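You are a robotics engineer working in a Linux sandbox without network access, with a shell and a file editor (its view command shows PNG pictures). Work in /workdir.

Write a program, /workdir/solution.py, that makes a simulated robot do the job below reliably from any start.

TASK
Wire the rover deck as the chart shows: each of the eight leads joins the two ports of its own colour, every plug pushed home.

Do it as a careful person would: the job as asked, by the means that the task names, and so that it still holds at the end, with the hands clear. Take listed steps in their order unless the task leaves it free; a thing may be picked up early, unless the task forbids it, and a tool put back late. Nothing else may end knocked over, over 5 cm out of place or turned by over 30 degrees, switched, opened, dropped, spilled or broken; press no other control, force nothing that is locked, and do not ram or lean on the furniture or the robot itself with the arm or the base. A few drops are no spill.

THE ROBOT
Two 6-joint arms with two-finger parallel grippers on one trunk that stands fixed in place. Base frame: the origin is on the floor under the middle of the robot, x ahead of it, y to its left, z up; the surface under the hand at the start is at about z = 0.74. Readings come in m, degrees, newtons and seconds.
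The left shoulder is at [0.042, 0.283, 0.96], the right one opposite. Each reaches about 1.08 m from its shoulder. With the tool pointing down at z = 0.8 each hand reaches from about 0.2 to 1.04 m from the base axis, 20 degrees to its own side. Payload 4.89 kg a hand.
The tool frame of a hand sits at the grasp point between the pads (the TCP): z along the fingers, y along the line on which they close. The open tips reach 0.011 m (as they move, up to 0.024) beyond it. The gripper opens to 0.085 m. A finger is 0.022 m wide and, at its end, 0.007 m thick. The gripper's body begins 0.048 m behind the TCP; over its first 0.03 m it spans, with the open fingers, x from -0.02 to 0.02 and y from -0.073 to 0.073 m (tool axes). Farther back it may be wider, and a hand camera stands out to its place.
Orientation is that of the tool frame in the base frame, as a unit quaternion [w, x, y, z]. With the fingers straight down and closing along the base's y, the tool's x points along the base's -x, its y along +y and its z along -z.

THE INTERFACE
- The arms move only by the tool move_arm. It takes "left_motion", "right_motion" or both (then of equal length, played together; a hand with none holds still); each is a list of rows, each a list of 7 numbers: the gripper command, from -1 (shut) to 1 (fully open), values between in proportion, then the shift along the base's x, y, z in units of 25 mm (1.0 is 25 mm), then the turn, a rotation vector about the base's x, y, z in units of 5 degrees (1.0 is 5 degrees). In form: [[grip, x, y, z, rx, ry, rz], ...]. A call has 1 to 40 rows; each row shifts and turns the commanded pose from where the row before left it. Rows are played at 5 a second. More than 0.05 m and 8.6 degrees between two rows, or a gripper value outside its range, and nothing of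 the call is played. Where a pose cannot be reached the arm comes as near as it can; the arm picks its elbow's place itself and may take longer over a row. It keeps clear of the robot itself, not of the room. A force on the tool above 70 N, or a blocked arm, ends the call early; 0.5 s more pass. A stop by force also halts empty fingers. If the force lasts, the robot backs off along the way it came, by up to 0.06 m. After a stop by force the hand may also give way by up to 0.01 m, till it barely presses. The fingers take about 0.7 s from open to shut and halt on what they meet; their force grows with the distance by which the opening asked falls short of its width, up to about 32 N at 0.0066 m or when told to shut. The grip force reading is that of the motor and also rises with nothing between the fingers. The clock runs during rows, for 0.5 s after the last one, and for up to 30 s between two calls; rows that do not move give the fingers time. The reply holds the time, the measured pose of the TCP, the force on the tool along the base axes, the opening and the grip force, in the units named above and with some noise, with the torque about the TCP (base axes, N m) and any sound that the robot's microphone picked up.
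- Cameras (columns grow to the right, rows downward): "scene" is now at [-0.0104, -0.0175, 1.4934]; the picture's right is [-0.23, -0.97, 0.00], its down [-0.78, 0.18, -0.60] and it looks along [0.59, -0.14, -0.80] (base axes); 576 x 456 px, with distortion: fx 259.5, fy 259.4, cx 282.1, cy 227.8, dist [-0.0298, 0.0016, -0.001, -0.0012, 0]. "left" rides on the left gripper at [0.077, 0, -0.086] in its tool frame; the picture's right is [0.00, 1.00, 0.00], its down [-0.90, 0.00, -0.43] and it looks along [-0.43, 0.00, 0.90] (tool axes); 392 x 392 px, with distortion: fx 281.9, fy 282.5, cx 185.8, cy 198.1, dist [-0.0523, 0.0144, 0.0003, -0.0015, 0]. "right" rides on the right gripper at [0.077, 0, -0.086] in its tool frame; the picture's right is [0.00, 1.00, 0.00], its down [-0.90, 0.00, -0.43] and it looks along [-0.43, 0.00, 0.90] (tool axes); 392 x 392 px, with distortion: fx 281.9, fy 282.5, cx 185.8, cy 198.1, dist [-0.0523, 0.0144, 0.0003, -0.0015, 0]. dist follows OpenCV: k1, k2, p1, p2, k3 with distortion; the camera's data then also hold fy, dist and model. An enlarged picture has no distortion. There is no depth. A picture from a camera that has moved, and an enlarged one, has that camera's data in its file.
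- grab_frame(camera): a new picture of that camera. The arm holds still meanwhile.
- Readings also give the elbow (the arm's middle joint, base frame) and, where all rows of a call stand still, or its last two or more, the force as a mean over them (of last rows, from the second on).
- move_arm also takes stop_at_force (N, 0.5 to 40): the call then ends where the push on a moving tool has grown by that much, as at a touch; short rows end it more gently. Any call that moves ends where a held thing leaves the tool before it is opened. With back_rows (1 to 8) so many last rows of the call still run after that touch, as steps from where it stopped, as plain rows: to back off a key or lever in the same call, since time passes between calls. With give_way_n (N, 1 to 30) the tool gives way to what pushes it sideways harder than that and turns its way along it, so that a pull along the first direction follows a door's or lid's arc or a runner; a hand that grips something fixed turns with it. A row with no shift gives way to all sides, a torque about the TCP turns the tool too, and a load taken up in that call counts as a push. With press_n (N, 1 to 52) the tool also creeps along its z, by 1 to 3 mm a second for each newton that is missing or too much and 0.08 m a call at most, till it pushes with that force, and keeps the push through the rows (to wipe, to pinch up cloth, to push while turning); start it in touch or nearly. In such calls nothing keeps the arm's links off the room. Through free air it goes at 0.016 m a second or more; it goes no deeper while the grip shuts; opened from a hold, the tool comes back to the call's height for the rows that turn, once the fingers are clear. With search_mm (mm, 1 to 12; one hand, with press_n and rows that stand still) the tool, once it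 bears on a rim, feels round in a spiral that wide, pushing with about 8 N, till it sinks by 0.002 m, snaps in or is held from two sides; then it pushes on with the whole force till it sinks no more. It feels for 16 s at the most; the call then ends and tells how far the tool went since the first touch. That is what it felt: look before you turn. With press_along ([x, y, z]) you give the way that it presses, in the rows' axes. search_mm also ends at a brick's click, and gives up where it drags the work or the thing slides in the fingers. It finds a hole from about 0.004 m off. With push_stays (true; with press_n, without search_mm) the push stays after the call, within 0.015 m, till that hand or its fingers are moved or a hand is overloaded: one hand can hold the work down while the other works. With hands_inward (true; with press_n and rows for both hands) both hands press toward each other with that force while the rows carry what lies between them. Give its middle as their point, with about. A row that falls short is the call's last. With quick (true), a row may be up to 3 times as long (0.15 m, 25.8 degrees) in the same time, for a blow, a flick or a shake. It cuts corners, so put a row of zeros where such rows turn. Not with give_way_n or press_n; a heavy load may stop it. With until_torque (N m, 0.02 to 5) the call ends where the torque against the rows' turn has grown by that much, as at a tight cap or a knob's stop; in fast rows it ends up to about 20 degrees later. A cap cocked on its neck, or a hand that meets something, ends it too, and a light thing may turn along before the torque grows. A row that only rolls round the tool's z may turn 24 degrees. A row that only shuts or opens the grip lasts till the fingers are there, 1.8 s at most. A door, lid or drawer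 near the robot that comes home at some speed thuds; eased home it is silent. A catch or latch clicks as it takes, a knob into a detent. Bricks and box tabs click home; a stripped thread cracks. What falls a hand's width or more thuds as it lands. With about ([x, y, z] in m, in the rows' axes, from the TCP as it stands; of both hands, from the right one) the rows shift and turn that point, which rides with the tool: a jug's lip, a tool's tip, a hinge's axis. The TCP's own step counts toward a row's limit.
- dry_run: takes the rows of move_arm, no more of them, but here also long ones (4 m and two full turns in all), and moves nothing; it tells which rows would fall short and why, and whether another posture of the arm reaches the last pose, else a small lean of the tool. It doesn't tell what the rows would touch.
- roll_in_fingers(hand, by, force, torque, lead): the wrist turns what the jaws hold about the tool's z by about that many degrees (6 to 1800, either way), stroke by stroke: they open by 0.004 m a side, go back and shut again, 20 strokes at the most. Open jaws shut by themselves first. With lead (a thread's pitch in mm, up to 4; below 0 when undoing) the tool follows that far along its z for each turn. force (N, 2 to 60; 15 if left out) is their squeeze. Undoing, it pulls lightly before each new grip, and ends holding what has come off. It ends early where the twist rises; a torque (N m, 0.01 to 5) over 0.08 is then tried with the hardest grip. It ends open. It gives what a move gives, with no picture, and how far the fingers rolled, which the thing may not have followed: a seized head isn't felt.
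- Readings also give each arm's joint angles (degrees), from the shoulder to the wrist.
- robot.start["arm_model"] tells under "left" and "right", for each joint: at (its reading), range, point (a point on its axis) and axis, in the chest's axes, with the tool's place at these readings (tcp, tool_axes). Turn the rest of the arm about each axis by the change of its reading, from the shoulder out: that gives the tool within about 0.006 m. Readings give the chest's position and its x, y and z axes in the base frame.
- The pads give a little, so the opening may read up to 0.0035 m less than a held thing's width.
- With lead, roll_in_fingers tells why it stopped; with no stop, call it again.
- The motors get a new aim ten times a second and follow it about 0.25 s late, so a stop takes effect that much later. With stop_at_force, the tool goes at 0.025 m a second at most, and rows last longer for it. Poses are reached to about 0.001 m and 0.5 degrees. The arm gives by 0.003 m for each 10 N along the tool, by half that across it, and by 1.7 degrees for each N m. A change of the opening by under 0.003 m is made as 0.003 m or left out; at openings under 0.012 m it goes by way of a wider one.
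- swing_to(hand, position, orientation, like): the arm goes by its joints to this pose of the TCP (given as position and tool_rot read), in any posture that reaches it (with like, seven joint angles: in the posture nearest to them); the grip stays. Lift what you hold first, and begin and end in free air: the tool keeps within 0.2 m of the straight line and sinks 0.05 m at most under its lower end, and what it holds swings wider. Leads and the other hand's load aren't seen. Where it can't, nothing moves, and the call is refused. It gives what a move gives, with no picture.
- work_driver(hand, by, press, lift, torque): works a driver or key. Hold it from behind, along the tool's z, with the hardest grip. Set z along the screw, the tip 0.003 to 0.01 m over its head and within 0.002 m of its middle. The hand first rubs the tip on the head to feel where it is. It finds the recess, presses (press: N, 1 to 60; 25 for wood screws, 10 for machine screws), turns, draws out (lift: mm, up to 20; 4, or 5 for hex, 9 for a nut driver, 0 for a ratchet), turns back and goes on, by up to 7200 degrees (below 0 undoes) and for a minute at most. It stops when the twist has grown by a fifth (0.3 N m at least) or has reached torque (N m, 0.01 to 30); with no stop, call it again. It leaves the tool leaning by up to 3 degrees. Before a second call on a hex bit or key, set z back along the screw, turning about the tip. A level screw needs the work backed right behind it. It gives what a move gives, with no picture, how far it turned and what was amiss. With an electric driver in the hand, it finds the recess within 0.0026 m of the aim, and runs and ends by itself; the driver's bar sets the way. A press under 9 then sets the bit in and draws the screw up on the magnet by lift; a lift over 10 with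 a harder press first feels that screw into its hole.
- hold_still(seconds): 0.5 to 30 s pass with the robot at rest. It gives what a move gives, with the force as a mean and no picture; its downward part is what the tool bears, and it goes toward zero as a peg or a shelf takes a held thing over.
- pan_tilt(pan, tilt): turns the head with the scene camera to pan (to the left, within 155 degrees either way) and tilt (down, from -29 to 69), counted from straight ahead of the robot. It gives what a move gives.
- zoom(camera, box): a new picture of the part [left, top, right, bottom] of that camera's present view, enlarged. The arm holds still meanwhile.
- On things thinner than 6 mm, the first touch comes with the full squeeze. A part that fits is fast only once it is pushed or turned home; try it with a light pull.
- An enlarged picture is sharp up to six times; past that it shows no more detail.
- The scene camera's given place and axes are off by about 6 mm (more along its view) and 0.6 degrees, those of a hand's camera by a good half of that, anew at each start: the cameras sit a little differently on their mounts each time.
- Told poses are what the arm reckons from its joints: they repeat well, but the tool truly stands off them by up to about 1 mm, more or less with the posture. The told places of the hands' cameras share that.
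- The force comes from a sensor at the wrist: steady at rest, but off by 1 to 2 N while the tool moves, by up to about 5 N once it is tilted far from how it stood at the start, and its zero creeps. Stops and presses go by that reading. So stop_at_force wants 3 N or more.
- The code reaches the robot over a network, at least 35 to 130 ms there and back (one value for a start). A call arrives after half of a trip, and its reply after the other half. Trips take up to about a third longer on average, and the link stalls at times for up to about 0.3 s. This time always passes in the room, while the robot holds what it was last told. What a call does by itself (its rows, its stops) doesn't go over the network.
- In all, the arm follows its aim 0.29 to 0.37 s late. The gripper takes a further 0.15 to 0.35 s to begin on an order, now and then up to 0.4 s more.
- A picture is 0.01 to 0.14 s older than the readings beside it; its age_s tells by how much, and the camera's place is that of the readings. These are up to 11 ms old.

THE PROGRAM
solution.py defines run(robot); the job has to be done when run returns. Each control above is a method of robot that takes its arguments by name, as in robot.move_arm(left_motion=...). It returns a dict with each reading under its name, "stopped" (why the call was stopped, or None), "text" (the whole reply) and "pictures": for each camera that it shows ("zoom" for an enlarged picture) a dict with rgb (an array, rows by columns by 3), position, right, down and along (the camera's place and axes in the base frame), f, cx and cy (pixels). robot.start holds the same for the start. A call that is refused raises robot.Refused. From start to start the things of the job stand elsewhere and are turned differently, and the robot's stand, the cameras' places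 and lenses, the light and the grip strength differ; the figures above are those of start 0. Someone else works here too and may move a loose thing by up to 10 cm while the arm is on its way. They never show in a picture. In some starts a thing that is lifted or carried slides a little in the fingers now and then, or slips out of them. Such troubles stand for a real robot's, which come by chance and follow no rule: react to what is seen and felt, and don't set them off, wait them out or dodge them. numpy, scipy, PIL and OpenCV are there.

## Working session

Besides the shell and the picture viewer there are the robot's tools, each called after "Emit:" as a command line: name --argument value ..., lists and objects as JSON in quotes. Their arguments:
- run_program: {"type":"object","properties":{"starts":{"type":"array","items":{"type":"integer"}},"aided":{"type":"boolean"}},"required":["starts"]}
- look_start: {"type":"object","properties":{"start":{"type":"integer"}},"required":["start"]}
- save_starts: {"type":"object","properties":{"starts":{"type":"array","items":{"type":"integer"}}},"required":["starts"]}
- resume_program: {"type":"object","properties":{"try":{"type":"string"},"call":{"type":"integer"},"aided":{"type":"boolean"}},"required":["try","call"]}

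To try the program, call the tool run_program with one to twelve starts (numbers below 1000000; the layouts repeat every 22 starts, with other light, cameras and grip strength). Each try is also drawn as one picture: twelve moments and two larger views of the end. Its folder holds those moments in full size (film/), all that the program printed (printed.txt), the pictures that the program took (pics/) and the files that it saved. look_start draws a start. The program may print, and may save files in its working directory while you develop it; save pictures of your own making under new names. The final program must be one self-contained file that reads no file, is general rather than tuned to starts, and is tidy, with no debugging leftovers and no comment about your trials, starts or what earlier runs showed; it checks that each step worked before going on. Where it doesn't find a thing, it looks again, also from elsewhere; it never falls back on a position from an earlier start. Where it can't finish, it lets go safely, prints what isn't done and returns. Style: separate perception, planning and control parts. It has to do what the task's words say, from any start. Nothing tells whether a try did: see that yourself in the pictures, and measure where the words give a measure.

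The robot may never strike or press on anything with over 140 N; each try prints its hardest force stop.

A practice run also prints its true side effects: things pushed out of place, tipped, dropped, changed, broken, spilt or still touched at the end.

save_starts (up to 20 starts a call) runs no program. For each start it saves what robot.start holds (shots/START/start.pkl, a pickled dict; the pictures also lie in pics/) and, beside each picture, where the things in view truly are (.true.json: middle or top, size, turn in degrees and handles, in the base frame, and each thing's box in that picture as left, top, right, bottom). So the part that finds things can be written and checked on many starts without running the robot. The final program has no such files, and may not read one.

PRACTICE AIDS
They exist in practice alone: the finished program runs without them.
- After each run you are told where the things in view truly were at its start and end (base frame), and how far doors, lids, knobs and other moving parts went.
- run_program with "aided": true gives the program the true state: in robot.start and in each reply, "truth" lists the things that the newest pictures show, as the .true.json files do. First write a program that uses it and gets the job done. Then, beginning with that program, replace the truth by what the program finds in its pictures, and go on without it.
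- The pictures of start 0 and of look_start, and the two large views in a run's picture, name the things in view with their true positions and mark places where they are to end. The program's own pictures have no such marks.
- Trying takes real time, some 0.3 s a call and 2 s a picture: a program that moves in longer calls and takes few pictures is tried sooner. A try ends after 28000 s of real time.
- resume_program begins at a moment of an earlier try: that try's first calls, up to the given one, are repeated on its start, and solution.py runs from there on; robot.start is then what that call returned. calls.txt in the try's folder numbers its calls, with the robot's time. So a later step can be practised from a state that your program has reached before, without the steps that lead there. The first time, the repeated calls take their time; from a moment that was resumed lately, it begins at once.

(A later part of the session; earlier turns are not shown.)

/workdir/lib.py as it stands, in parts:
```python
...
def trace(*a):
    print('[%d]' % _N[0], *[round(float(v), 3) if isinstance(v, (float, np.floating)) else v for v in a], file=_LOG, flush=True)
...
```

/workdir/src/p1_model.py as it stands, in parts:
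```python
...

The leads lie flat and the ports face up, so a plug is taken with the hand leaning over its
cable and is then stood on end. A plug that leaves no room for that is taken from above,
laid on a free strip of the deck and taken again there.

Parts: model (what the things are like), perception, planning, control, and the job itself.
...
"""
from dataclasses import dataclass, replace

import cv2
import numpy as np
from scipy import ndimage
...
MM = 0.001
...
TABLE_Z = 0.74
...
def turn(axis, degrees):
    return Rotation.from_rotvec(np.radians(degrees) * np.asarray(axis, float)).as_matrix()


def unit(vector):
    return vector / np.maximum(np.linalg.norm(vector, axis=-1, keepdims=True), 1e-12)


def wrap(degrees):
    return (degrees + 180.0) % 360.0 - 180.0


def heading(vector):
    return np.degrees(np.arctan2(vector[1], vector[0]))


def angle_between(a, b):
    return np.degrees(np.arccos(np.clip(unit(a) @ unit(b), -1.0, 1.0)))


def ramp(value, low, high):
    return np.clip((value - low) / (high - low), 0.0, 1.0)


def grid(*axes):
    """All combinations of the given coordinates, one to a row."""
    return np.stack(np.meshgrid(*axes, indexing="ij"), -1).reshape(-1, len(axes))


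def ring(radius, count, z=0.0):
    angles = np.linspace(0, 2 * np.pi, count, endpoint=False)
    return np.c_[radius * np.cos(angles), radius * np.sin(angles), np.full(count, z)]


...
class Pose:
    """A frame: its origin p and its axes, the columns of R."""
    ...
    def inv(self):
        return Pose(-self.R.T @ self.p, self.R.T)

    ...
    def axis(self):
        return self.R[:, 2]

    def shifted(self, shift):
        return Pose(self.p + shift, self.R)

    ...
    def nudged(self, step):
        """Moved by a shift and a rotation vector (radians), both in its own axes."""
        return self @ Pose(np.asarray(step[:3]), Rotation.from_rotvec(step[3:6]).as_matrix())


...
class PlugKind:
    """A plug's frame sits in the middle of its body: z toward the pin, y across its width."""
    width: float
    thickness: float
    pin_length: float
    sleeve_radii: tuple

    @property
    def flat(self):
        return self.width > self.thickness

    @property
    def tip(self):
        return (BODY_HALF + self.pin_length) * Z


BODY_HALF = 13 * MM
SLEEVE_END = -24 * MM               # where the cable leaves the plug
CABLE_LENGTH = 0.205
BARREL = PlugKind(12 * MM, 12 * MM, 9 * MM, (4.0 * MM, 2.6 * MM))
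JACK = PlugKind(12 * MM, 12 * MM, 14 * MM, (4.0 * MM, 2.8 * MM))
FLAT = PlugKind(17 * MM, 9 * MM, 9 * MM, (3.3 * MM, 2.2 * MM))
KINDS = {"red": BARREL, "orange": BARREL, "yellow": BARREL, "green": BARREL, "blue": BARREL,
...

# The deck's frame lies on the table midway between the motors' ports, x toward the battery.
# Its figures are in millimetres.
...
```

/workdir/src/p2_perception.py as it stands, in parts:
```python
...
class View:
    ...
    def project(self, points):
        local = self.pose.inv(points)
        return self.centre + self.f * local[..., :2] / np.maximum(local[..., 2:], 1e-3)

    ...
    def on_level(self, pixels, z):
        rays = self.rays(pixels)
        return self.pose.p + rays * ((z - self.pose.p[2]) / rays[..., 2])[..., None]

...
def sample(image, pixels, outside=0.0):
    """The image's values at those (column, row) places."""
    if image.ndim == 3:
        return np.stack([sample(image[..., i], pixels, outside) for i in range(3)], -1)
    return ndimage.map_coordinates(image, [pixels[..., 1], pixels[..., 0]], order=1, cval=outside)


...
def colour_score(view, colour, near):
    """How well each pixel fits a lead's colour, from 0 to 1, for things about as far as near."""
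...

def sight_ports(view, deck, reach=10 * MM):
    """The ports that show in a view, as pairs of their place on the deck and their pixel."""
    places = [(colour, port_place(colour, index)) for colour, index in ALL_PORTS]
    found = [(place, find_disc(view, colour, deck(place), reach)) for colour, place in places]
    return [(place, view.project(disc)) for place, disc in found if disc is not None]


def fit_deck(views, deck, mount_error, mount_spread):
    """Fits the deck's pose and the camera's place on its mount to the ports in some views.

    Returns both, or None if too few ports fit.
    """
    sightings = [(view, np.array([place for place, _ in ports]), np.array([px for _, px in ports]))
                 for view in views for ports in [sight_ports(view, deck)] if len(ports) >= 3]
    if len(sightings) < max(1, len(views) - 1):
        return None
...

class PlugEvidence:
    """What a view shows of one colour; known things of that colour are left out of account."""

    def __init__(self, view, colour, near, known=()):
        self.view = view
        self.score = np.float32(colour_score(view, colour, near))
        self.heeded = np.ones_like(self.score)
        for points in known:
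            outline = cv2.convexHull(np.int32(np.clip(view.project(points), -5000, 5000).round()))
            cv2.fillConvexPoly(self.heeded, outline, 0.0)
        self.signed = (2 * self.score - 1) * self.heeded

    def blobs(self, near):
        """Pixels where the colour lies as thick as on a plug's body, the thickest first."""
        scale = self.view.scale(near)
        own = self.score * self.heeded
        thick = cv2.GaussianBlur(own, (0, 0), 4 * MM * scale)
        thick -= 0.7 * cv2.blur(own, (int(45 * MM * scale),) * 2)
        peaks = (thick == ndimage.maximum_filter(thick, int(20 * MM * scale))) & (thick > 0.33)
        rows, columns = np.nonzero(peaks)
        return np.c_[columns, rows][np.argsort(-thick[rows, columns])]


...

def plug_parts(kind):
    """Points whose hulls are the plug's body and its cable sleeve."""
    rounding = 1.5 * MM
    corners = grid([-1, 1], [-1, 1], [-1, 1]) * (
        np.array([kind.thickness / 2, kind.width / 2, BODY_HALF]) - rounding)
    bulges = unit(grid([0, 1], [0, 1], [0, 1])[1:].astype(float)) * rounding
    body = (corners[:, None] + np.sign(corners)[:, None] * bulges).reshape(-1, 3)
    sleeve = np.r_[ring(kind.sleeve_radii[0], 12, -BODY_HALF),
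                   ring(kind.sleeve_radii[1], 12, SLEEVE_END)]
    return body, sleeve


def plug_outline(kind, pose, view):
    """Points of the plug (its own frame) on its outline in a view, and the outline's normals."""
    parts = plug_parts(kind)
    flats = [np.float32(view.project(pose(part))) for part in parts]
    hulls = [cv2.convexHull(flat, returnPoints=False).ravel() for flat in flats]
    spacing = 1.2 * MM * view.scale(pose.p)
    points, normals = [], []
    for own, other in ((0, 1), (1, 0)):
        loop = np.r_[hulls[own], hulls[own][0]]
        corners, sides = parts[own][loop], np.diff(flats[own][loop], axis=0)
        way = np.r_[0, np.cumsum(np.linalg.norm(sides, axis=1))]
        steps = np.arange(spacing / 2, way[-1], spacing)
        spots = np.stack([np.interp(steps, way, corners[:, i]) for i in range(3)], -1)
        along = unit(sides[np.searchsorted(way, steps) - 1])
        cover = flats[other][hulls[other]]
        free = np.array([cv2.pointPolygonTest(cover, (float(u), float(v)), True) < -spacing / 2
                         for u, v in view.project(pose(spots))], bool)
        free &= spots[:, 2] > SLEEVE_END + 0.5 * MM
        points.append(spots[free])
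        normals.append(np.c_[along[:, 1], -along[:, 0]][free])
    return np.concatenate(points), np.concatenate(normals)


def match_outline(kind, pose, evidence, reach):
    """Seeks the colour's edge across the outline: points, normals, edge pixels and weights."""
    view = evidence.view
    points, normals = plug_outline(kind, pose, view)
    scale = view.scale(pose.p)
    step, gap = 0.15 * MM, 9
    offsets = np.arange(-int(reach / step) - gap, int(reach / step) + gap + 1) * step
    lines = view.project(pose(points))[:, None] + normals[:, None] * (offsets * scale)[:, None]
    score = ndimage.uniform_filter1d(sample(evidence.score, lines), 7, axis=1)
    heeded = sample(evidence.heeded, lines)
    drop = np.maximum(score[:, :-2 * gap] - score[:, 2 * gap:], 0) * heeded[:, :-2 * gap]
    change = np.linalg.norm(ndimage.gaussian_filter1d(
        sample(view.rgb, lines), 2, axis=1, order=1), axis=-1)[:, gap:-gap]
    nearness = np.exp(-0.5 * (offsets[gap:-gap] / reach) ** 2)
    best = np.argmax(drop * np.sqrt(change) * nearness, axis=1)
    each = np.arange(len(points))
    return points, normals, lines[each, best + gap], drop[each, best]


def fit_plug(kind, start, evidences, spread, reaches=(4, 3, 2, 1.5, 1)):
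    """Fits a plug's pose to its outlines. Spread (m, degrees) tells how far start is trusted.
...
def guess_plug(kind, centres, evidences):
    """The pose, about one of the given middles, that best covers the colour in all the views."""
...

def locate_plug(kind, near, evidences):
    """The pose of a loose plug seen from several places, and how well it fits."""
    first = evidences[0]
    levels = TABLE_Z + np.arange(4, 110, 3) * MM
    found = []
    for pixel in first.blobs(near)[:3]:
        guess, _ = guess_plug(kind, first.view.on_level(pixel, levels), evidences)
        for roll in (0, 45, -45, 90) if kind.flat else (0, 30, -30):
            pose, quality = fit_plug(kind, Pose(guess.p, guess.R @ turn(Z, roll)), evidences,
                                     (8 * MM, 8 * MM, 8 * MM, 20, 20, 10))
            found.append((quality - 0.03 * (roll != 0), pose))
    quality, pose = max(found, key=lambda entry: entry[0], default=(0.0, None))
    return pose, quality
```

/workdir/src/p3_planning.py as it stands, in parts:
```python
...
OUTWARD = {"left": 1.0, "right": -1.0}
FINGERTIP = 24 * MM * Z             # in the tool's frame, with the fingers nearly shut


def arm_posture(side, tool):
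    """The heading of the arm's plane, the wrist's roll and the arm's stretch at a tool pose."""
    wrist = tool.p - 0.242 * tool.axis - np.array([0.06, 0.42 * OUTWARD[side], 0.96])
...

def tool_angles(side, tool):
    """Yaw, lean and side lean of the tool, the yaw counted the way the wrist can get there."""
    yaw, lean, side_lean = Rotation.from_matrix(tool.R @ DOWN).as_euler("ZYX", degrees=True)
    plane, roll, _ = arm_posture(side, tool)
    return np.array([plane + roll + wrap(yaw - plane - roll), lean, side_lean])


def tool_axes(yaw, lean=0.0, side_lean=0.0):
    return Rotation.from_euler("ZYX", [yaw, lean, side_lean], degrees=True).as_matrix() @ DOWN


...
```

```bash
cd /workdir && cp -r src src_old && python3 - <<'E'
import re
p='src/p1_model.py'; s=open(p).read()
s=s.replace('''The leads lie flat and the ports face up, so a plug is taken with the hand leaning over its
cable and is then stood on end. A plug that leaves no room for that is taken from above,
laid on a free strip of the deck and taken again there.
''','''The leads lie flat and the ports face up, so a plug is taken with the hand leaning over its
cable and is then stood on end. A plug that leaves no room for that is taken from above and
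tipped in the fingers over the deck's edge; one that leaves no room at all is first slid clear.
''')
s=s.replace('''def angle_between(a, b):''','''def toward(degrees):
    """The level direction with that heading."""
    return turn(Z, degrees) @ X


def angle_between(a, b):''')
s=s.replace('''    pin_length: float
    sleeve_radii''','''    pin_length: float
    pin_width: float
    sleeve_radii''')
s=s.replace('''BARREL = PlugKind(12 * MM, 12 * MM, 9 * MM, (4.0 * MM, 2.6 * MM))
JACK = PlugKind(12 * MM, 12 * MM, 14 * MM, (4.0 * MM, 2.8 * MM))
FLAT = PlugKind(17 * MM, 9 * MM, 9 * MM, (3.3 * MM, 2.2 * MM))''','''BARREL = PlugKind(12 * MM, 12 * MM, 9 * MM, 5.5 * MM, (4.0 * MM, 2.6 * MM))
JACK = PlugKind(12 * MM, 12 * MM, 14 * MM, 3.5 * MM, (4.0 * MM, 2.8 * MM))
FLAT = PlugKind(17 * MM, 9 * MM, 9 * MM, 12 * MM, (3.3 * MM, 2.2 * MM))''')
s=s.replace('''        return (BODY_HALF + self.pin_length) * Z
''','''        return (BODY_HALF + self.pin_length) * Z

    def span(self, way):
        """The body's extent along a direction across it, given in the plug's frame."""
        across = np.array([self.thickness, self.width]) - 2 * ROUNDING
        return float(np.abs(way[:2]) @ across) + 2 * ROUNDING
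''')
s=s.replace('''BODY_HALF = 13 * MM
''','''BODY_HALF = 13 * MM
ROUNDING = 1.5 * MM                 # of the body's edges
''')
s=s[:s.index('# The deck\'s frame')]+'''# The deck's frame lies on the table midway between the motors' ports, x toward the battery;
# its figures are in millimetres. Leads and ports are listed in the order of work: from the
# back to the front, so that the leaning hand is never over a plug that is already in.
PORTS = {"purple": ((188, -60, 52), (108, -94, 56)),
         "pink": ((190, -130, 62), (108, -136, 56)),
         "yellow": ((108, 60, 54), (108, -14, 56)),
         "red": ((188, 135, 60), (108, 140, 54)),
         "orange": ((108, 100, 54), (34, 26, 54)),
         "green": ((0, 92, 62), (-7, 26, 54)),
         "white": ((108, -54, 56), (34, -26, 54)),
         "blue": ((0, -92, 62), (-7, -26, 54))}
ALL_PORTS = [(colour, index) for colour in PORTS for index in (0, 1)]
PORT_RADIUS = 13.5 * MM             # of the coloured disc around the socket
DECK_MIDDLE = np.array([84, 0, 54]) * MM
PLATE = (-61, 229, -175, 175, 32)   # least and greatest x, least and greatest y, top
MODULES = ((71, 130, 38, 160, 54), (71, 130, -159, 8, 56), (-40, 51, -49, 49, 54),
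           (-32, 19, 72, 112, 62), (-19, 7, 112, 170, 61), (-9, -3, 170, 184, 51),
           (-32, 19, -112, -72, 62), (-19, 7, -170, -112, 61), (-9, -3, -184, -170, 51),
           (160, 206, 40, 160, 60), (159, 209, -78, 14, 52), (162, 208, -33, 13, 72),
           (160, 208, -155, -105, 62))
CHART = (258, 460, -290, 345, 290)  # all the room in which the chart may stand
CHART_SLOPE = 2.75
FREE_TABLE = (-110, 360, -400, 400)


def port_place(colour, index):
    return np.array(PORTS[colour][index]) * MM


'''
open(p,'w').write(s)

p='src/p2_perception.py'; s=open(p).read()
a=s.index('def fit_deck('); b=s.index('class PlugEvidence')
s=s[:a]+'''def fit_deck(views, deck, mount_spread, deck_spread):
    """Fits the deck's pose and the camera's place on its mount to the ports in some views.

    The spreads tell how far each may be off. Returns both, or None if too few ports fit.
    """
    sightings = [(view, np.array([place for place, _ in ports]), np.array([px for _, px in ports]))
                 for view in views for ports in [sight_ports(view, deck)] if len(ports) >= 5]
    if len(sightings) < max(1, len(views) - 1):
        return None
    spread = np.r_[np.full(3, mount_spread), np.full(3, 2 * mount_spread),
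                   deck_spread * np.array([1, 1, 0.02, 5])]

    def deck_at(x):
        return deck.nudged(np.r_[x[6:9], 0, 0, x[9]])

    def misses(x):
        out = []
        for view, places, pixels in sightings:
            local = view.told.nudged(x[:6]).inv(deck_at(x)(places))
            out.append((view.centre + view.f * local[:, :2] / local[:, 2:] - pixels).ravel())
        return np.concatenate(out)

    def residuals(x):
        miss = misses(x) / 0.4
        return np.r_[miss / (1 + (miss / 3) ** 2) ** 0.25, x / spread]

    x = least_squares(residuals, np.zeros(10), x_scale=MM).x
    trace("fit_deck", [len(s[1]) for s in sightings], np.median(np.abs(misses(x))), x[:3] / MM, np.degrees(x[3:6]), deck_at(x).p / MM, heading(deck_at(x).R[:, 0]))
    return (deck_at(x), x[:6]) if np.median(np.abs(misses(x))) < 1.2 else None


'''+s[b:]
s=s.replace('def sight_ports(view, deck, reach=10 * MM):','def sight_ports(view, deck, reach=15 * MM):')
a=s.index('def plug_parts('); b=s.index('def match_outline(')
s=s[:a]+'''def plug_parts(kind):
    """Points whose hulls are the plug's body, its cable sleeve and its pin."""
    corners = grid([-1, 1], [-1, 1], [-1, 1]) * (
        np.array([kind.thickness / 2, kind.width / 2, BODY_HALF]) - ROUNDING)
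    bulges = unit(grid([0, 1], [0, 1], [0, 1])[1:].astype(float)) * ROUNDING
    body = (corners[:, None] + np.sign(corners)[:, None] * bulges).reshape(-1, 3)
    sleeve = np.r_[ring(kind.sleeve_radii[0], 12, -BODY_HALF),
                   ring(kind.sleeve_radii[1], 12, SLEEVE_END)]
    half, tip = kind.pin_width / 2, kind.tip[2]
    if kind.flat:
        pin = grid([-2.25 * MM, 2.25 * MM], [-half, half], [BODY_HALF, tip])
    else:
        pin = np.r_[ring(half, 12, BODY_HALF), ring(half, 12, tip - half / 2),
                    ring(half / 2, 12, tip)]
    return body, sleeve, pin


def outline(parts, pose, view):
    """Points (in their own frame) on the outline of convex parts in a view, and its normals."""
    flats = [np.float32(view.project(pose(part))) for part in parts]
    hulls = [cv2.convexHull(flat, returnPoints=False).ravel() for flat in flats]
    spacing = 1.2 * MM * view.scale(pose.p)
    points, normals = [], []
    for own, part in enumerate(parts):
        loop = np.r_[hulls[own], hulls[own][0]]
        corners, sides = part[loop], np.diff(flats[own][loop], axis=0)
        way = np.r_[0, np.cumsum(np.linalg.norm(sides, axis=1))]
        steps = np.arange(spacing / 2, way[-1], spacing)
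        spots = np.stack([np.interp(steps, way, corners[:, i]) for i in range(3)], -1)
        along = unit(sides[np.searchsorted(way, steps) - 1])
        covers = [flats[other][hulls[other]] for other in range(len(parts)) if other != own]
        free = np.array([all(cv2.pointPolygonTest(cover, (float(u), float(v)), True) < -spacing / 2
                             for cover in covers) for u, v in view.project(pose(spots))], bool)
        free &= spots[:, 2] > SLEEVE_END + 0.5 * MM
        points.append(spots[free])
        normals.append(np.c_[along[:, 1], -along[:, 0]][free])
    return np.concatenate(points), np.concatenate(normals)


'''+s[b:]
s=s.replace('points, normals = plug_outline(kind, pose, view)','points, normals = outline(plug_parts(kind)[:2], pose, view)')
a=s.index('def locate_plug(')
s=s[:a]+'''def spot_plugs(kind, near, evidences, most):
    """Rough poses of what may be plugs, seen from several places: the likeliest first."""
    levels = TABLE_Z + np.arange(4, 110, 3) * MM
    guesses = [guess_plug(kind, evidence.view.on_level(pixel, levels), evidences)
               for evidence in evidences for pixel in evidence.blobs(near)[:most]]
    poses = []
    for pose, cover in sorted(guesses, key=lambda guess: -guess[1]):
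        if cover > 0.3 and all(np.linalg.norm(pose.p - other.p) > 15 * MM for other in poses):
            trace("   spot", pose.p / MM, round(heading(pose.axis)), cover)
            poses.append(pose)
    return poses


def locate_plug(kind, near, evidences):
    """The pose of a loose plug in some close views, and how well it fits."""
    found = []
    for guess in spot_plugs(kind, near, evidences, 2)[:2]:
        for roll in (0, 45, -45, 90) if kind.flat else (0, 30, -30):
            pose, quality = fit_plug(kind, Pose(guess.p, guess.R @ turn(Z, roll)), evidences,
                                     (8 * MM, 8 * MM, 8 * MM, 20, 20, 10))
            found.append((quality - 0.03 * (roll != 0), pose))
    quality, pose = max(found, key=lambda entry: entry[0], default=(0.0, None))
    return pose, quality


def lookalikes(deck, colour, seated):
    """The hulls of the fixed things that have a lead's colour."""
    hulls = [port_place(colour, index) + ring(PORT_RADIUS + 1.5 * MM, 16) for index in (0, 1)]
    hulls += [port_place(colour, index) + np.r_[ring(11 * MM, 8), ring(11 * MM, 8, 28 * MM),
                                                ring(6 * MM, 8, 45 * MM)]
              for index in (0, 1) if (colour, index) in seated]
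    return [deck(hull) for hull in hulls]


def find_litter(views, deck, colours, centre, radius):
    """The tops (deck's frame) of the leads of those colours on the table around a place."""
    steps = np.arange(-round(radius / MM), round(radius / MM) + 1)
    cells = (grid(steps, steps, [3]) + np.r_[np.round(deck.inv(centre)[:2] / MM), 0]) * MM
    pixels = [view.project(deck(cells)).reshape(len(steps), len(steps), 2) for view in views]
    heights = np.zeros((len(steps), len(steps)))
    for colour in colours:
        seen = np.uint8(np.min([sample(colour_score(view, colour, centre), places)
                                for view, places in zip(views, pixels)], 0) > 0.5)
        for size, height in ((2, 4 * MM), (8, 12 * MM)):
            thick = cv2.morphologyEx(seen, cv2.MORPH_OPEN, np.ones((size, size), np.uint8))
            heights = np.maximum(heights, height * thick)
    cells[:, 2] = heights.ravel()
    return cells[cells[:, 2] > 0]


def edge_field(view, near):
    """The view's edges as complex numbers: strength up to 1, at twice their normals' angle."""
    scale = view.scale(near)
    smooth = cv2.GaussianBlur(np.sqrt(view.rgb + 0.02), (0, 0), max(0.3 * MM * scale, 0.9))
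    across, down = (cv2.Sobel(smooth, -1, *order) * (MM * scale / 8) for order in ((1, 0), (0, 1)))
    field = np.sum((across + 1j * down) ** 2, -1)
    strength = np.abs(field)
    nearby = ndimage.maximum_filter(strength, int(2 * MM * scale) | 1)
    return field / np.sqrt((strength + 1e-9) * (nearby + 0.06 ** 2))


def outline_support(kind, pose, shifts, evidence, edges):
    """How well a view bears a plug out at each shift of a pose: a sum over its outline."""
    view = evidence.view
    points, normals = outline(plug_parts(kind), pose, view)
    pixels = view.project(pose(points) + shifts[:, None])
    limit = np.array(edges.shape[::-1]) - 1

    def at(image, out):
        places = pixels + normals * (out * view.scale(pose.p))
        places = np.clip(places + 0.5, 0, limit).astype(np.int32)
        return image[places[..., 1], places[..., 0]]

    along = np.real(at(edges, 0) * (normals[:, 0] - 1j * normals[:, 1]) ** 2)
    coloured = points[:, 2] < BODY_HALF + 0.1 * MM
    contrast = coloured * (at(evidence.score, -1.2 * MM) - at(evidence.score, 1.2 * MM))
    return np.sum((along - 0.25 + 0.5 * contrast) * at(evidence.heeded, 0), 1) / len(points)


def fit_held(kind, held, tool, own, side, reach, swing):
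    """Seeks a plug's pose between the pads, within reach and swing of where it is held to be.

    The hand's own view tells little along its line of sight; the view from the side, if there
    is one, is trusted less across that line. Returns the pose and each view's support for it.
    """
    sight = unit((held.p - tool.inv(own.view.pose.p)) * (X + Z))
    steps = np.arange(-reach, reach + 1e-9, 0.5 * MM)
    shifts = grid(steps, steps[::2]) @ np.array([np.cross(Y, sight), sight])
    turned = [held.turned(turn(Y, angle), held.p) for angle in np.arange(-swing, swing + 1, 3)]
    supports = []
    for evidence in filter(None, (own, side)):
        edges = edge_field(evidence.view, tool(held.p))
        support = np.array([outline_support(kind, tool @ pose, shifts @ tool.R.T, evidence, edges)
                            for pose in turned])
        if evidence is side:
            support = ndimage.maximum_filter1d(support.reshape(len(turned), len(steps), -1), 9, 1)
        supports.append(support.reshape(len(turned), -1))
    i, j = np.unravel_index(np.argmax(sum(supports)), supports[0].shape)
    return turned[i].shifted(shifts[j]), [float(support[i, j]) for support in supports]


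'''
open(p,'w').write(s)

p='src/p3_planning.py'; s=open(p).read()
s=s.replace('''def tool_angles(side, tool):''','''def reachable(side, *tools):
    postures = [arm_posture(side, tool) for tool in tools]
    return all(abs(roll) < 171 and 0.158 < stretch < 0.79 for _, roll, stretch in postures)


def tool_angles(side, tool):''')
s=s.replace('''FINGERTIP = 24 * MM * Z             # in the tool's frame, with the fingers nearly shut
''','''FINGERTIP = 24 * MM * Z             # in the tool's frame, with the fingers nearly shut
PAD_HALF = 11 * MM
ARCH_TOP = 180                      # of a finished lead, in millimetres over the table
TRAIL = 0.125                       # how far from its port a lead's free plug comes to rest
''')
s+='''def shell(x, y, z, step):
    """Points on the faces of a box, each followed by the area that it stands for."""
    axes = [np.linspace(low, high, int(np.ceil((high - low) / step)) + 1) for low, high in (x, y, z)]
    points = grid(*axes)
    points = points[np.any((points == points.min(0)) | (points == points.max(0)), 1)]
    return np.c_[points, np.full(len(points), step ** 2)]


def finger_boxes(opening):
    """The pad and the back of the finger on the tool's +y side, as ranges in millimetres."""
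    half = opening / 2 / MM
    return [((-11, 11), (half, half + 7), (-14, 24)),
            ((-8, 8), (half + 7, half + 13), (-20, 17.5))]


@lru_cache(maxsize=None)
def hand_surface(opening):
    """Points on the hand and the wrist (tool's frame) and their areas in square centimetres."""
    half = opening / 2 / MM
    one_side = np.concatenate([shell(*box, 2.5) for box in finger_boxes(opening)] + [
        shell((-21, 21), (0, half + 17), (-66, -13), 6),
        shell((-15, 15), (half, half + 25), (-30, -15), 6),
        shell((-15, 15), (half, half + 35), (-45, -25), 7),
        shell((-15, 15), (half, half + 47), (-58, -39), 7),
        shell((-21, 21), (0, half + 59), (-90, -50), 8)])
    drums = [np.c_[ring(radius, 24, z), np.full(24, 100)]
             for radius, levels in ((41, range(-148, -77, 10)), (52, range(-300, -150, 12)))
             for z in levels]
    points = np.concatenate([one_side, one_side * [1, -1, 1, 1], *drums,
                             shell((35, 99), (-17, 17), (-115, -82), 8),
                             shell((-58, -35), (-25, 25), (-132, -83), 8)])
    return points[:, :3] * MM, points[:, 3] / 100


class Terrain:
    """Heights over the table: of what must not be touched, and of what is better avoided."""
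    CORNER = np.array([-400, -700])
    SIZE = np.array([950, 1400])

    def __init__(self, deck, seated, litter=np.zeros((0, 3))):
        self.deck = deck
        self.solid = np.zeros(self.SIZE, np.float32)
        cells = self.cells(litter)
        np.maximum.at(self.solid, cells, litter[:, 2] / MM)
        for *area, top in (PLATE, *MODULES):
            self.raise_to(self.solid, area, top)
        slope = CHART_SLOPE * np.arange(CHART[1] - CHART[0] + 1)
        self.raise_to(self.solid, CHART[:4], np.minimum(slope, CHART[4])[:, None])
        for colour, index in seated:
            x, y, z = PORTS[colour][index]
            for half, height in ((9, 26), (5, 45)):
                self.raise_to(self.solid, (x - half, x + half, y - half, y + half), z + height)
        self.soft = np.full(self.SIZE, 70, np.float32)
        self.part(self.soft, FREE_TABLE)[:] = 0
        self.soft = np.maximum(self.soft, cv2.dilate(self.solid, np.ones((7, 7), np.uint8)))
        for colour in PORTS:
            if {(colour, 0), (colour, 1)} <= set(seated):
                ends = [(np.array(place[:2]) - self.CORNER)[::-1].tolist() for place in PORTS[colour]]
                cv2.line(self.soft, *ends, ARCH_TOP, 30)

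    def part(self, heights, area):
        low, high = np.array(area[::2]) - self.CORNER, np.array(area[1::2]) - self.CORNER + 1
        return heights[low[0]:high[0], low[1]:high[1]]

    def raise_to(self, heights, area, top):
        part = self.part(heights, area)
        np.maximum(part, top, out=part, casting="unsafe")

    def cells(self, local):
        cells = np.clip(local[..., :2] / MM - self.CORNER + 0.5, 0, self.SIZE - 1).astype(int)
        return cells[..., 0], cells[..., 1]

    def ground(self, points):
        """The height over the table of what is solid under those points."""
        return self.solid[self.cells(self.deck.inv(points))] * MM

    def crowding(self, tool, opening):
        """A cost for the hand's nearness to things, infinite where it would touch them."""
        points, areas = hand_surface(round(opening, 3))
        local = (self.deck.inv @ tool)(points)
        cells, heights = self.cells(local), local[:, 2] / MM
        if np.any(heights < self.solid[cells]):
            return np.inf
        return float(np.sqrt(areas[heights < self.soft[cells]].sum()))


def cheapest(options):
    """Of pairs of a cost and a plan, the one that costs least; its plan is None if none works."""
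    return min(((cost, plan) for cost, plan in options if np.isfinite(cost)),
               key=lambda option: option[0], default=(np.inf, None))


def grip_span(kind, held):
    return kind.span(held.R[1])


def slant_of(held):
    """The angle from the tool's axis to the held plug's, toward the hand's camera."""
    return np.degrees(np.arctan2(held.axis[0], held.axis[2]))


def held_pose(slant, depth, roll):
    """A plug between the pads, their corners 3 mm short of its face and depth past its axis."""
    axes = turn(Y, slant)
    along, under = axes[:, 2], -axes[:, 0]
    middle = (((FINGERTIP + PAD_HALF * X) @ along - BODY_HALF + 3 * MM) * along
              + ((FINGERTIP - PAD_HALF * X) @ under - depth) * under)
    return Pose(middle, axes @ turn(Z, roll))


def way_out(tool):
    """The steepest way up that keeps what lies between the pads clear of them."""
    across = tool.R[:, 1]
    return unit(Z - (Z @ across) * across)


def tilted(tool, held, cable_heading, tilt):
    """The tool pose that tilts an upright plug so that its cable falls toward that heading."""
    return tool.turned(turn(np.cross(Z, toward(cable_heading)), tilt), tool(held.p))


def plan_trail(side, terrain, port, tried):
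    """The heading from a port along which the lead's free end is best laid down."""
    def cost(direction):
        way = toward(direction)
        spot = port + TRAIL * way
        x, y, _ = terrain.deck.inv(spot) / MM
        if not FREE_TABLE[0] + 45 < x < CHART[0] - 60 or y * OUTWARD[side] < -50:
            return np.inf
        lane = port + np.arange(0.025, TRAIL, 0.005)[:, None, None] * way + ring(5 * MM, 4)
        overhead = terrain.soft[terrain.cells(terrain.deck.inv(lane))]
        around = np.concatenate([ring(radius * MM, 16) for radius in range(4, 45, 5)])
        return (terrain.ground(spot + around).mean() / MM + 100 * np.mean(overhead > 80)
                + abs(x - 90) / 50 + sum(20 * (abs(wrap(direction - old)) < 15) for old in tried))

    return cheapest((cost(direction), direction) for direction in range(0, 360, 5))[1]


def plan_insertion(side, terrain, kind, held, port, cable_heading):
    """The cost and the tool pose that seat a held plug, its cable leaving toward that heading."""
    def option(yaw):
        tool = Pose(port + BODY_HALF * Z, terrain.deck.R @ tool_axes(yaw)) @ held.inv
        if not reachable(side, tool, tool.shifted(-0.03 * tool.axis), tool.shifted(0.05 * Z)):
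            return np.inf, None
        from_cable = abs(wrap(heading(-tool.axis) - cable_heading))
        return (terrain.crowding(tool, grip_span(kind, held) + 8 * MM)
                + 8 * ramp(from_cable, 90, 30) + ramp(from_cable, 180, 90)
                + (arm_posture(side, tool)[1] / 90) ** 2), tool

    return cheapest(map(option, range(0, 360, 180 if kind.flat else 15)))


@dataclass(frozen=True)
class Grasp:
    tool: Pose
    held: Pose
    opening: float


def plan_grasp(side, terrain, kind, plug, port, cable_heading):
    """The cost and the grasp by which a plug is best taken to be put into a port."""
    @lru_cache(maxsize=None)
    def later_cost(slant, face):
        held = held_pose(slant, 6 * MM, face)
        return min(plan_insertion(side, terrain, kind, held, port, cable_heading)[0], 12)

    def option(face, skew, slant, depth, gap):
        held = held_pose(slant, depth * MM, face + skew)
        tool = plug @ held.inv
        opening = grip_span(kind, held) + 2 * gap * MM
        cost = np.inf if tool.axis[2] > -0.5 else terrain.crowding(tool, opening)
        if not np.isfinite(cost):
            return cost, None
        above = [tool.shifted(height * way_out(tool)) for height in (0.012, 0.03, 0.06)]
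        if (not reachable(side, tool, above[-1])
                or np.isinf(sum(terrain.crowding(pose, opening) for pose in above))):
            return np.inf, None
        cost += (later_cost(slant + 3, face % 180 * kind.flat) + min(abs(slant - 42) / 8, 3)
                 + max(slant - 90, 0) / 5 + abs(skew) / 4 + abs(depth - 7) / 4
                 + 2 * max(3 - depth, 0) + 12 / gap ** 2 + 2 * (1 + tool.axis[2]))
        return cost, Grasp(tool, held, opening)

    skews = (0, -8, 8) if kind.flat else (0, -15, 15, -30, 30)
    depths = (8, kind.thickness / 2 / MM - 1.2, 1.5)
    return cheapest(option(*choice) for choice in product(
        (0, 90, 180, 270), skews, (35, 40, 45, 50, 55, 62, 75, 90, 105), depths, (6, 4, 2.5)))


def plan_tipping(side, terrain, held, opening, here, anchor):
    """Two tool poses: going from one to the other, the deck's edge lifts the plug's sleeve."""
    x_low, x_high, y_low, y_high, top = PLATE
    places = [((x, y, top), np.sign(y) * 90) for x in range(x_low + 16, x_high - 15, 10)
              for y in (y_low, y_high)]
    places += [((x_low, y, top), 180) for y in range(y_low + 15, y_high - 14, 10)]

    def option(place, outward, lean):
        edge = terrain.deck(np.array(place) * MM)
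        axes = terrain.deck.R @ tool_axes(outward - 180, lean)
        start, end = (Pose(edge - axes @ [-PAD_HALF - 3 * MM, 0, held.p[2] + dz], axes)
                      for dz in (16 * MM, -22 * MM))
        if (anchor is not None and np.linalg.norm(edge - anchor) > 0.15
                or not reachable(side, start, end)):
            return np.inf, None
        return (terrain.crowding(end, opening) + 20 * np.linalg.norm(edge - here) - lean / 10
                + (arm_posture(side, end)[1] / 120) ** 2), (start, end)

    return cheapest(option(*place, lean) for place in places for lean in (8, 16, 25))[1]


def plan_slide(side, terrain, kind, plug):
    """Two tool poses: going from one to the other, the shut fingertips draw a plug clear."""
    top = plug.p + kind.span(plug.R[2]) / 2 * Z
    around = np.concatenate([ring(radius * MM, 16) for radius in range(5, 50, 5)])

    def room(shift):
        x, y, _ = terrain.deck.inv(plug.p + shift) / MM
        if x < FREE_TABLE[0] + 15 or abs(y) > FREE_TABLE[3] - 25:
            return np.inf
        return (sum(terrain.ground(plug.p + share * shift + around).mean() for share in (0.5, 1))
                / MM + 3 * abs(unit(shift) @ plug.axis))

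    shift = cheapest((room(length * toward(direction)), length * toward(direction))
                     for direction in range(0, 360, 15) for length in (0.025, 0.05))[1]

    def option(yaw, offset):
        axes = tool_axes(heading(plug.axis) + yaw)
        start = Pose(top - axes @ (FINGERTIP + offset * MM * X), axes)
        poses = start, start.shifted(shift)
        if not reachable(side, *poses):
            return np.inf, None
        return (sum(terrain.crowding(pose.shifted(1 * MM * Z), 0.0) for pose in poses)
                + abs(offset) / 7 + (arm_posture(side, start)[1] / 120) ** 2), poses

    if shift is None:
        return None
    return cheapest(option(*choice) for choice in product(range(0, 360, 45), (0, -7, 7)))[1]


def plan_showing(side, terrain, held, opening, spots, cable_heading, eye):
    """Tool poses that show the held plug's side to the camera at eye, the best first."""
    options = []
    for spot, yaw, side_lean in product(spots, range(0, 360, 15), (-35, -22, 22, 35)):
        axes = tool_axes(yaw, 0, side_lean)
        tool = Pose(spot - axes @ held.p, axes)
        off_side = 90 - abs(angle_between(eye - spot, axes[:, 1]) - 90)
        if off_side < 35 and reachable(side, tool):
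            options.append((terrain.crowding(tool, opening) + off_side / 8
                            + abs(wrap(yaw - cable_heading)) / 20, tool))
    return [tool for cost, tool in sorted(options, key=lambda o: o[0]) if np.isfinite(cost)]


def plan_round(side, deck, anchor, start, goal):
    """Tool poses, nearly upright, that lead the fingertips round the front of a seated plug."""
    ends = [deck.inv(pose(FINGERTIP)) - deck.inv(anchor) for pose in (start, goal)]
    first, last = (np.array([heading(end) % 360, np.hypot(*end[:2]), end[2],
                             tool_angles(side, pose)[0]]) for end, pose in zip(ends, (start, goal)))
    count = int(abs(last[0] - first[0]) / 40) + 1
    poses = []
    for share in np.arange(1, count) / count:
        direction, radius, height, yaw = first + share * (last - first)
        axes = tool_axes(yaw, -10)
        tip = anchor + radius * deck.R @ toward(direction) + height * Z
        poses.append(Pose(tip - axes @ FINGERTIP, axes))
    return poses + [goal]


'''
open(p,'w').write(s)
s=open('src/p1_model.py').read()
s=s.replace('from dataclasses import dataclass, replace\n','from dataclasses import dataclass\nfrom functools import lru_cache\nfrom itertools import product\n')
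open('src/p1_model.py','w').write(s)
E
grep -n "heard" runs/00[5-8]*/log.txt runs/00[3-8]*/printed.txt | cut -c1-300 | head; grep -h "snap\|pop" runs/00[3-8]*/log.txt | cut -c1-260 | head -20
```

```text
runs/005_start0/log.txt:31:search 31.8 [0.5588, -0.0259, 0.8204] F [-0.4, -1.4, 3.3] w 0.012 32.3 q [39.4, 39.8, 0.0, 110.9, 184.7, 116.1, 31.8] {'stopped': 'stopped in row 5 (left hand): it sank and bears again, or is held from two sides; the commanded pose is now the measured one', 'the left tool 
runs/005_start0/log.txt:56:heard: snap
runs/006_start0/log.txt:51:[46]    mv r 80.5 5 [ 557.2 -218.8  824.2] [ -1. -44.   0.] F [-0.9 -0.6  1.6] w 16.8 ['press_n', 'press_along', 'search_mm'] {'the right tool went since the first touch': [-0.0016, 0.0002, -0.0078], 'heard': 'snap'} stopped in row 5 (right hand): it sank and bears again, 
runs/006_start0/log.txt:56:[52]    mv r 85.9 3 [ 557.  -218.7  831.9] [ -1. -44.   0.] F [-5.2 -0.6 -0.2] w 16.8  {'heard': 'pop'} 
runs/006_start0/log.txt:66:[62]    mv r 104.8 5 [ 557.5 -221.3  824.2] [ -1. -44.   4.] F [-0.3  0.8  1.3] w 16.8 ['press_n', 'press_along', 'search_mm'] {'the right tool went since the first touch': [-0.0018, -0.0025, -0.0077], 'heard': 'snap'} stopped in row 5 (right hand): it sank and bears again
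search 31.8 [0.5588, -0.0259, 0.8204] F [-0.4, -1.4, 3.3] w 0.012 32.3 q [39.4, 39.8, 0.0, 110.9, 184.7, 116.1, 31.8] {'stopped': 'stopped in row 5 (left hand): it sank and bears again, or is held from two sides; the commanded pose is now the measured one', 't
heard: snap
[46]    mv r 80.5 5 [ 557.2 -218.8  824.2] [ -1. -44.   0.] F [-0.9 -0.6  1.6] w 16.8 ['press_n', 'press_along', 'search_mm'] {'the right tool went since the first touch': [-0.0016, 0.0002, -0.0078], 'heard': 'snap'} stopped in row 5 (right hand): it sank and 
[52]    mv r 85.9 3 [ 557.  -218.7  831.9] [ -1. -44.   0.] F [-5.2 -0.6 -0.2] w 16.8  {'heard': 'pop'} 
[62]    mv r 104.8 5 [ 557.5 -221.3  824.2] [ -1. -44.   4.] F [-0.3  0.8  1.3] w 16.8 ['press_n', 'press_along', 'search_mm'] {'the right tool went since the first touch': [-0.0018, -0.0025, -0.0077], 'heard': 'snap'} stopped in row 5 (right hand): it sank an
```

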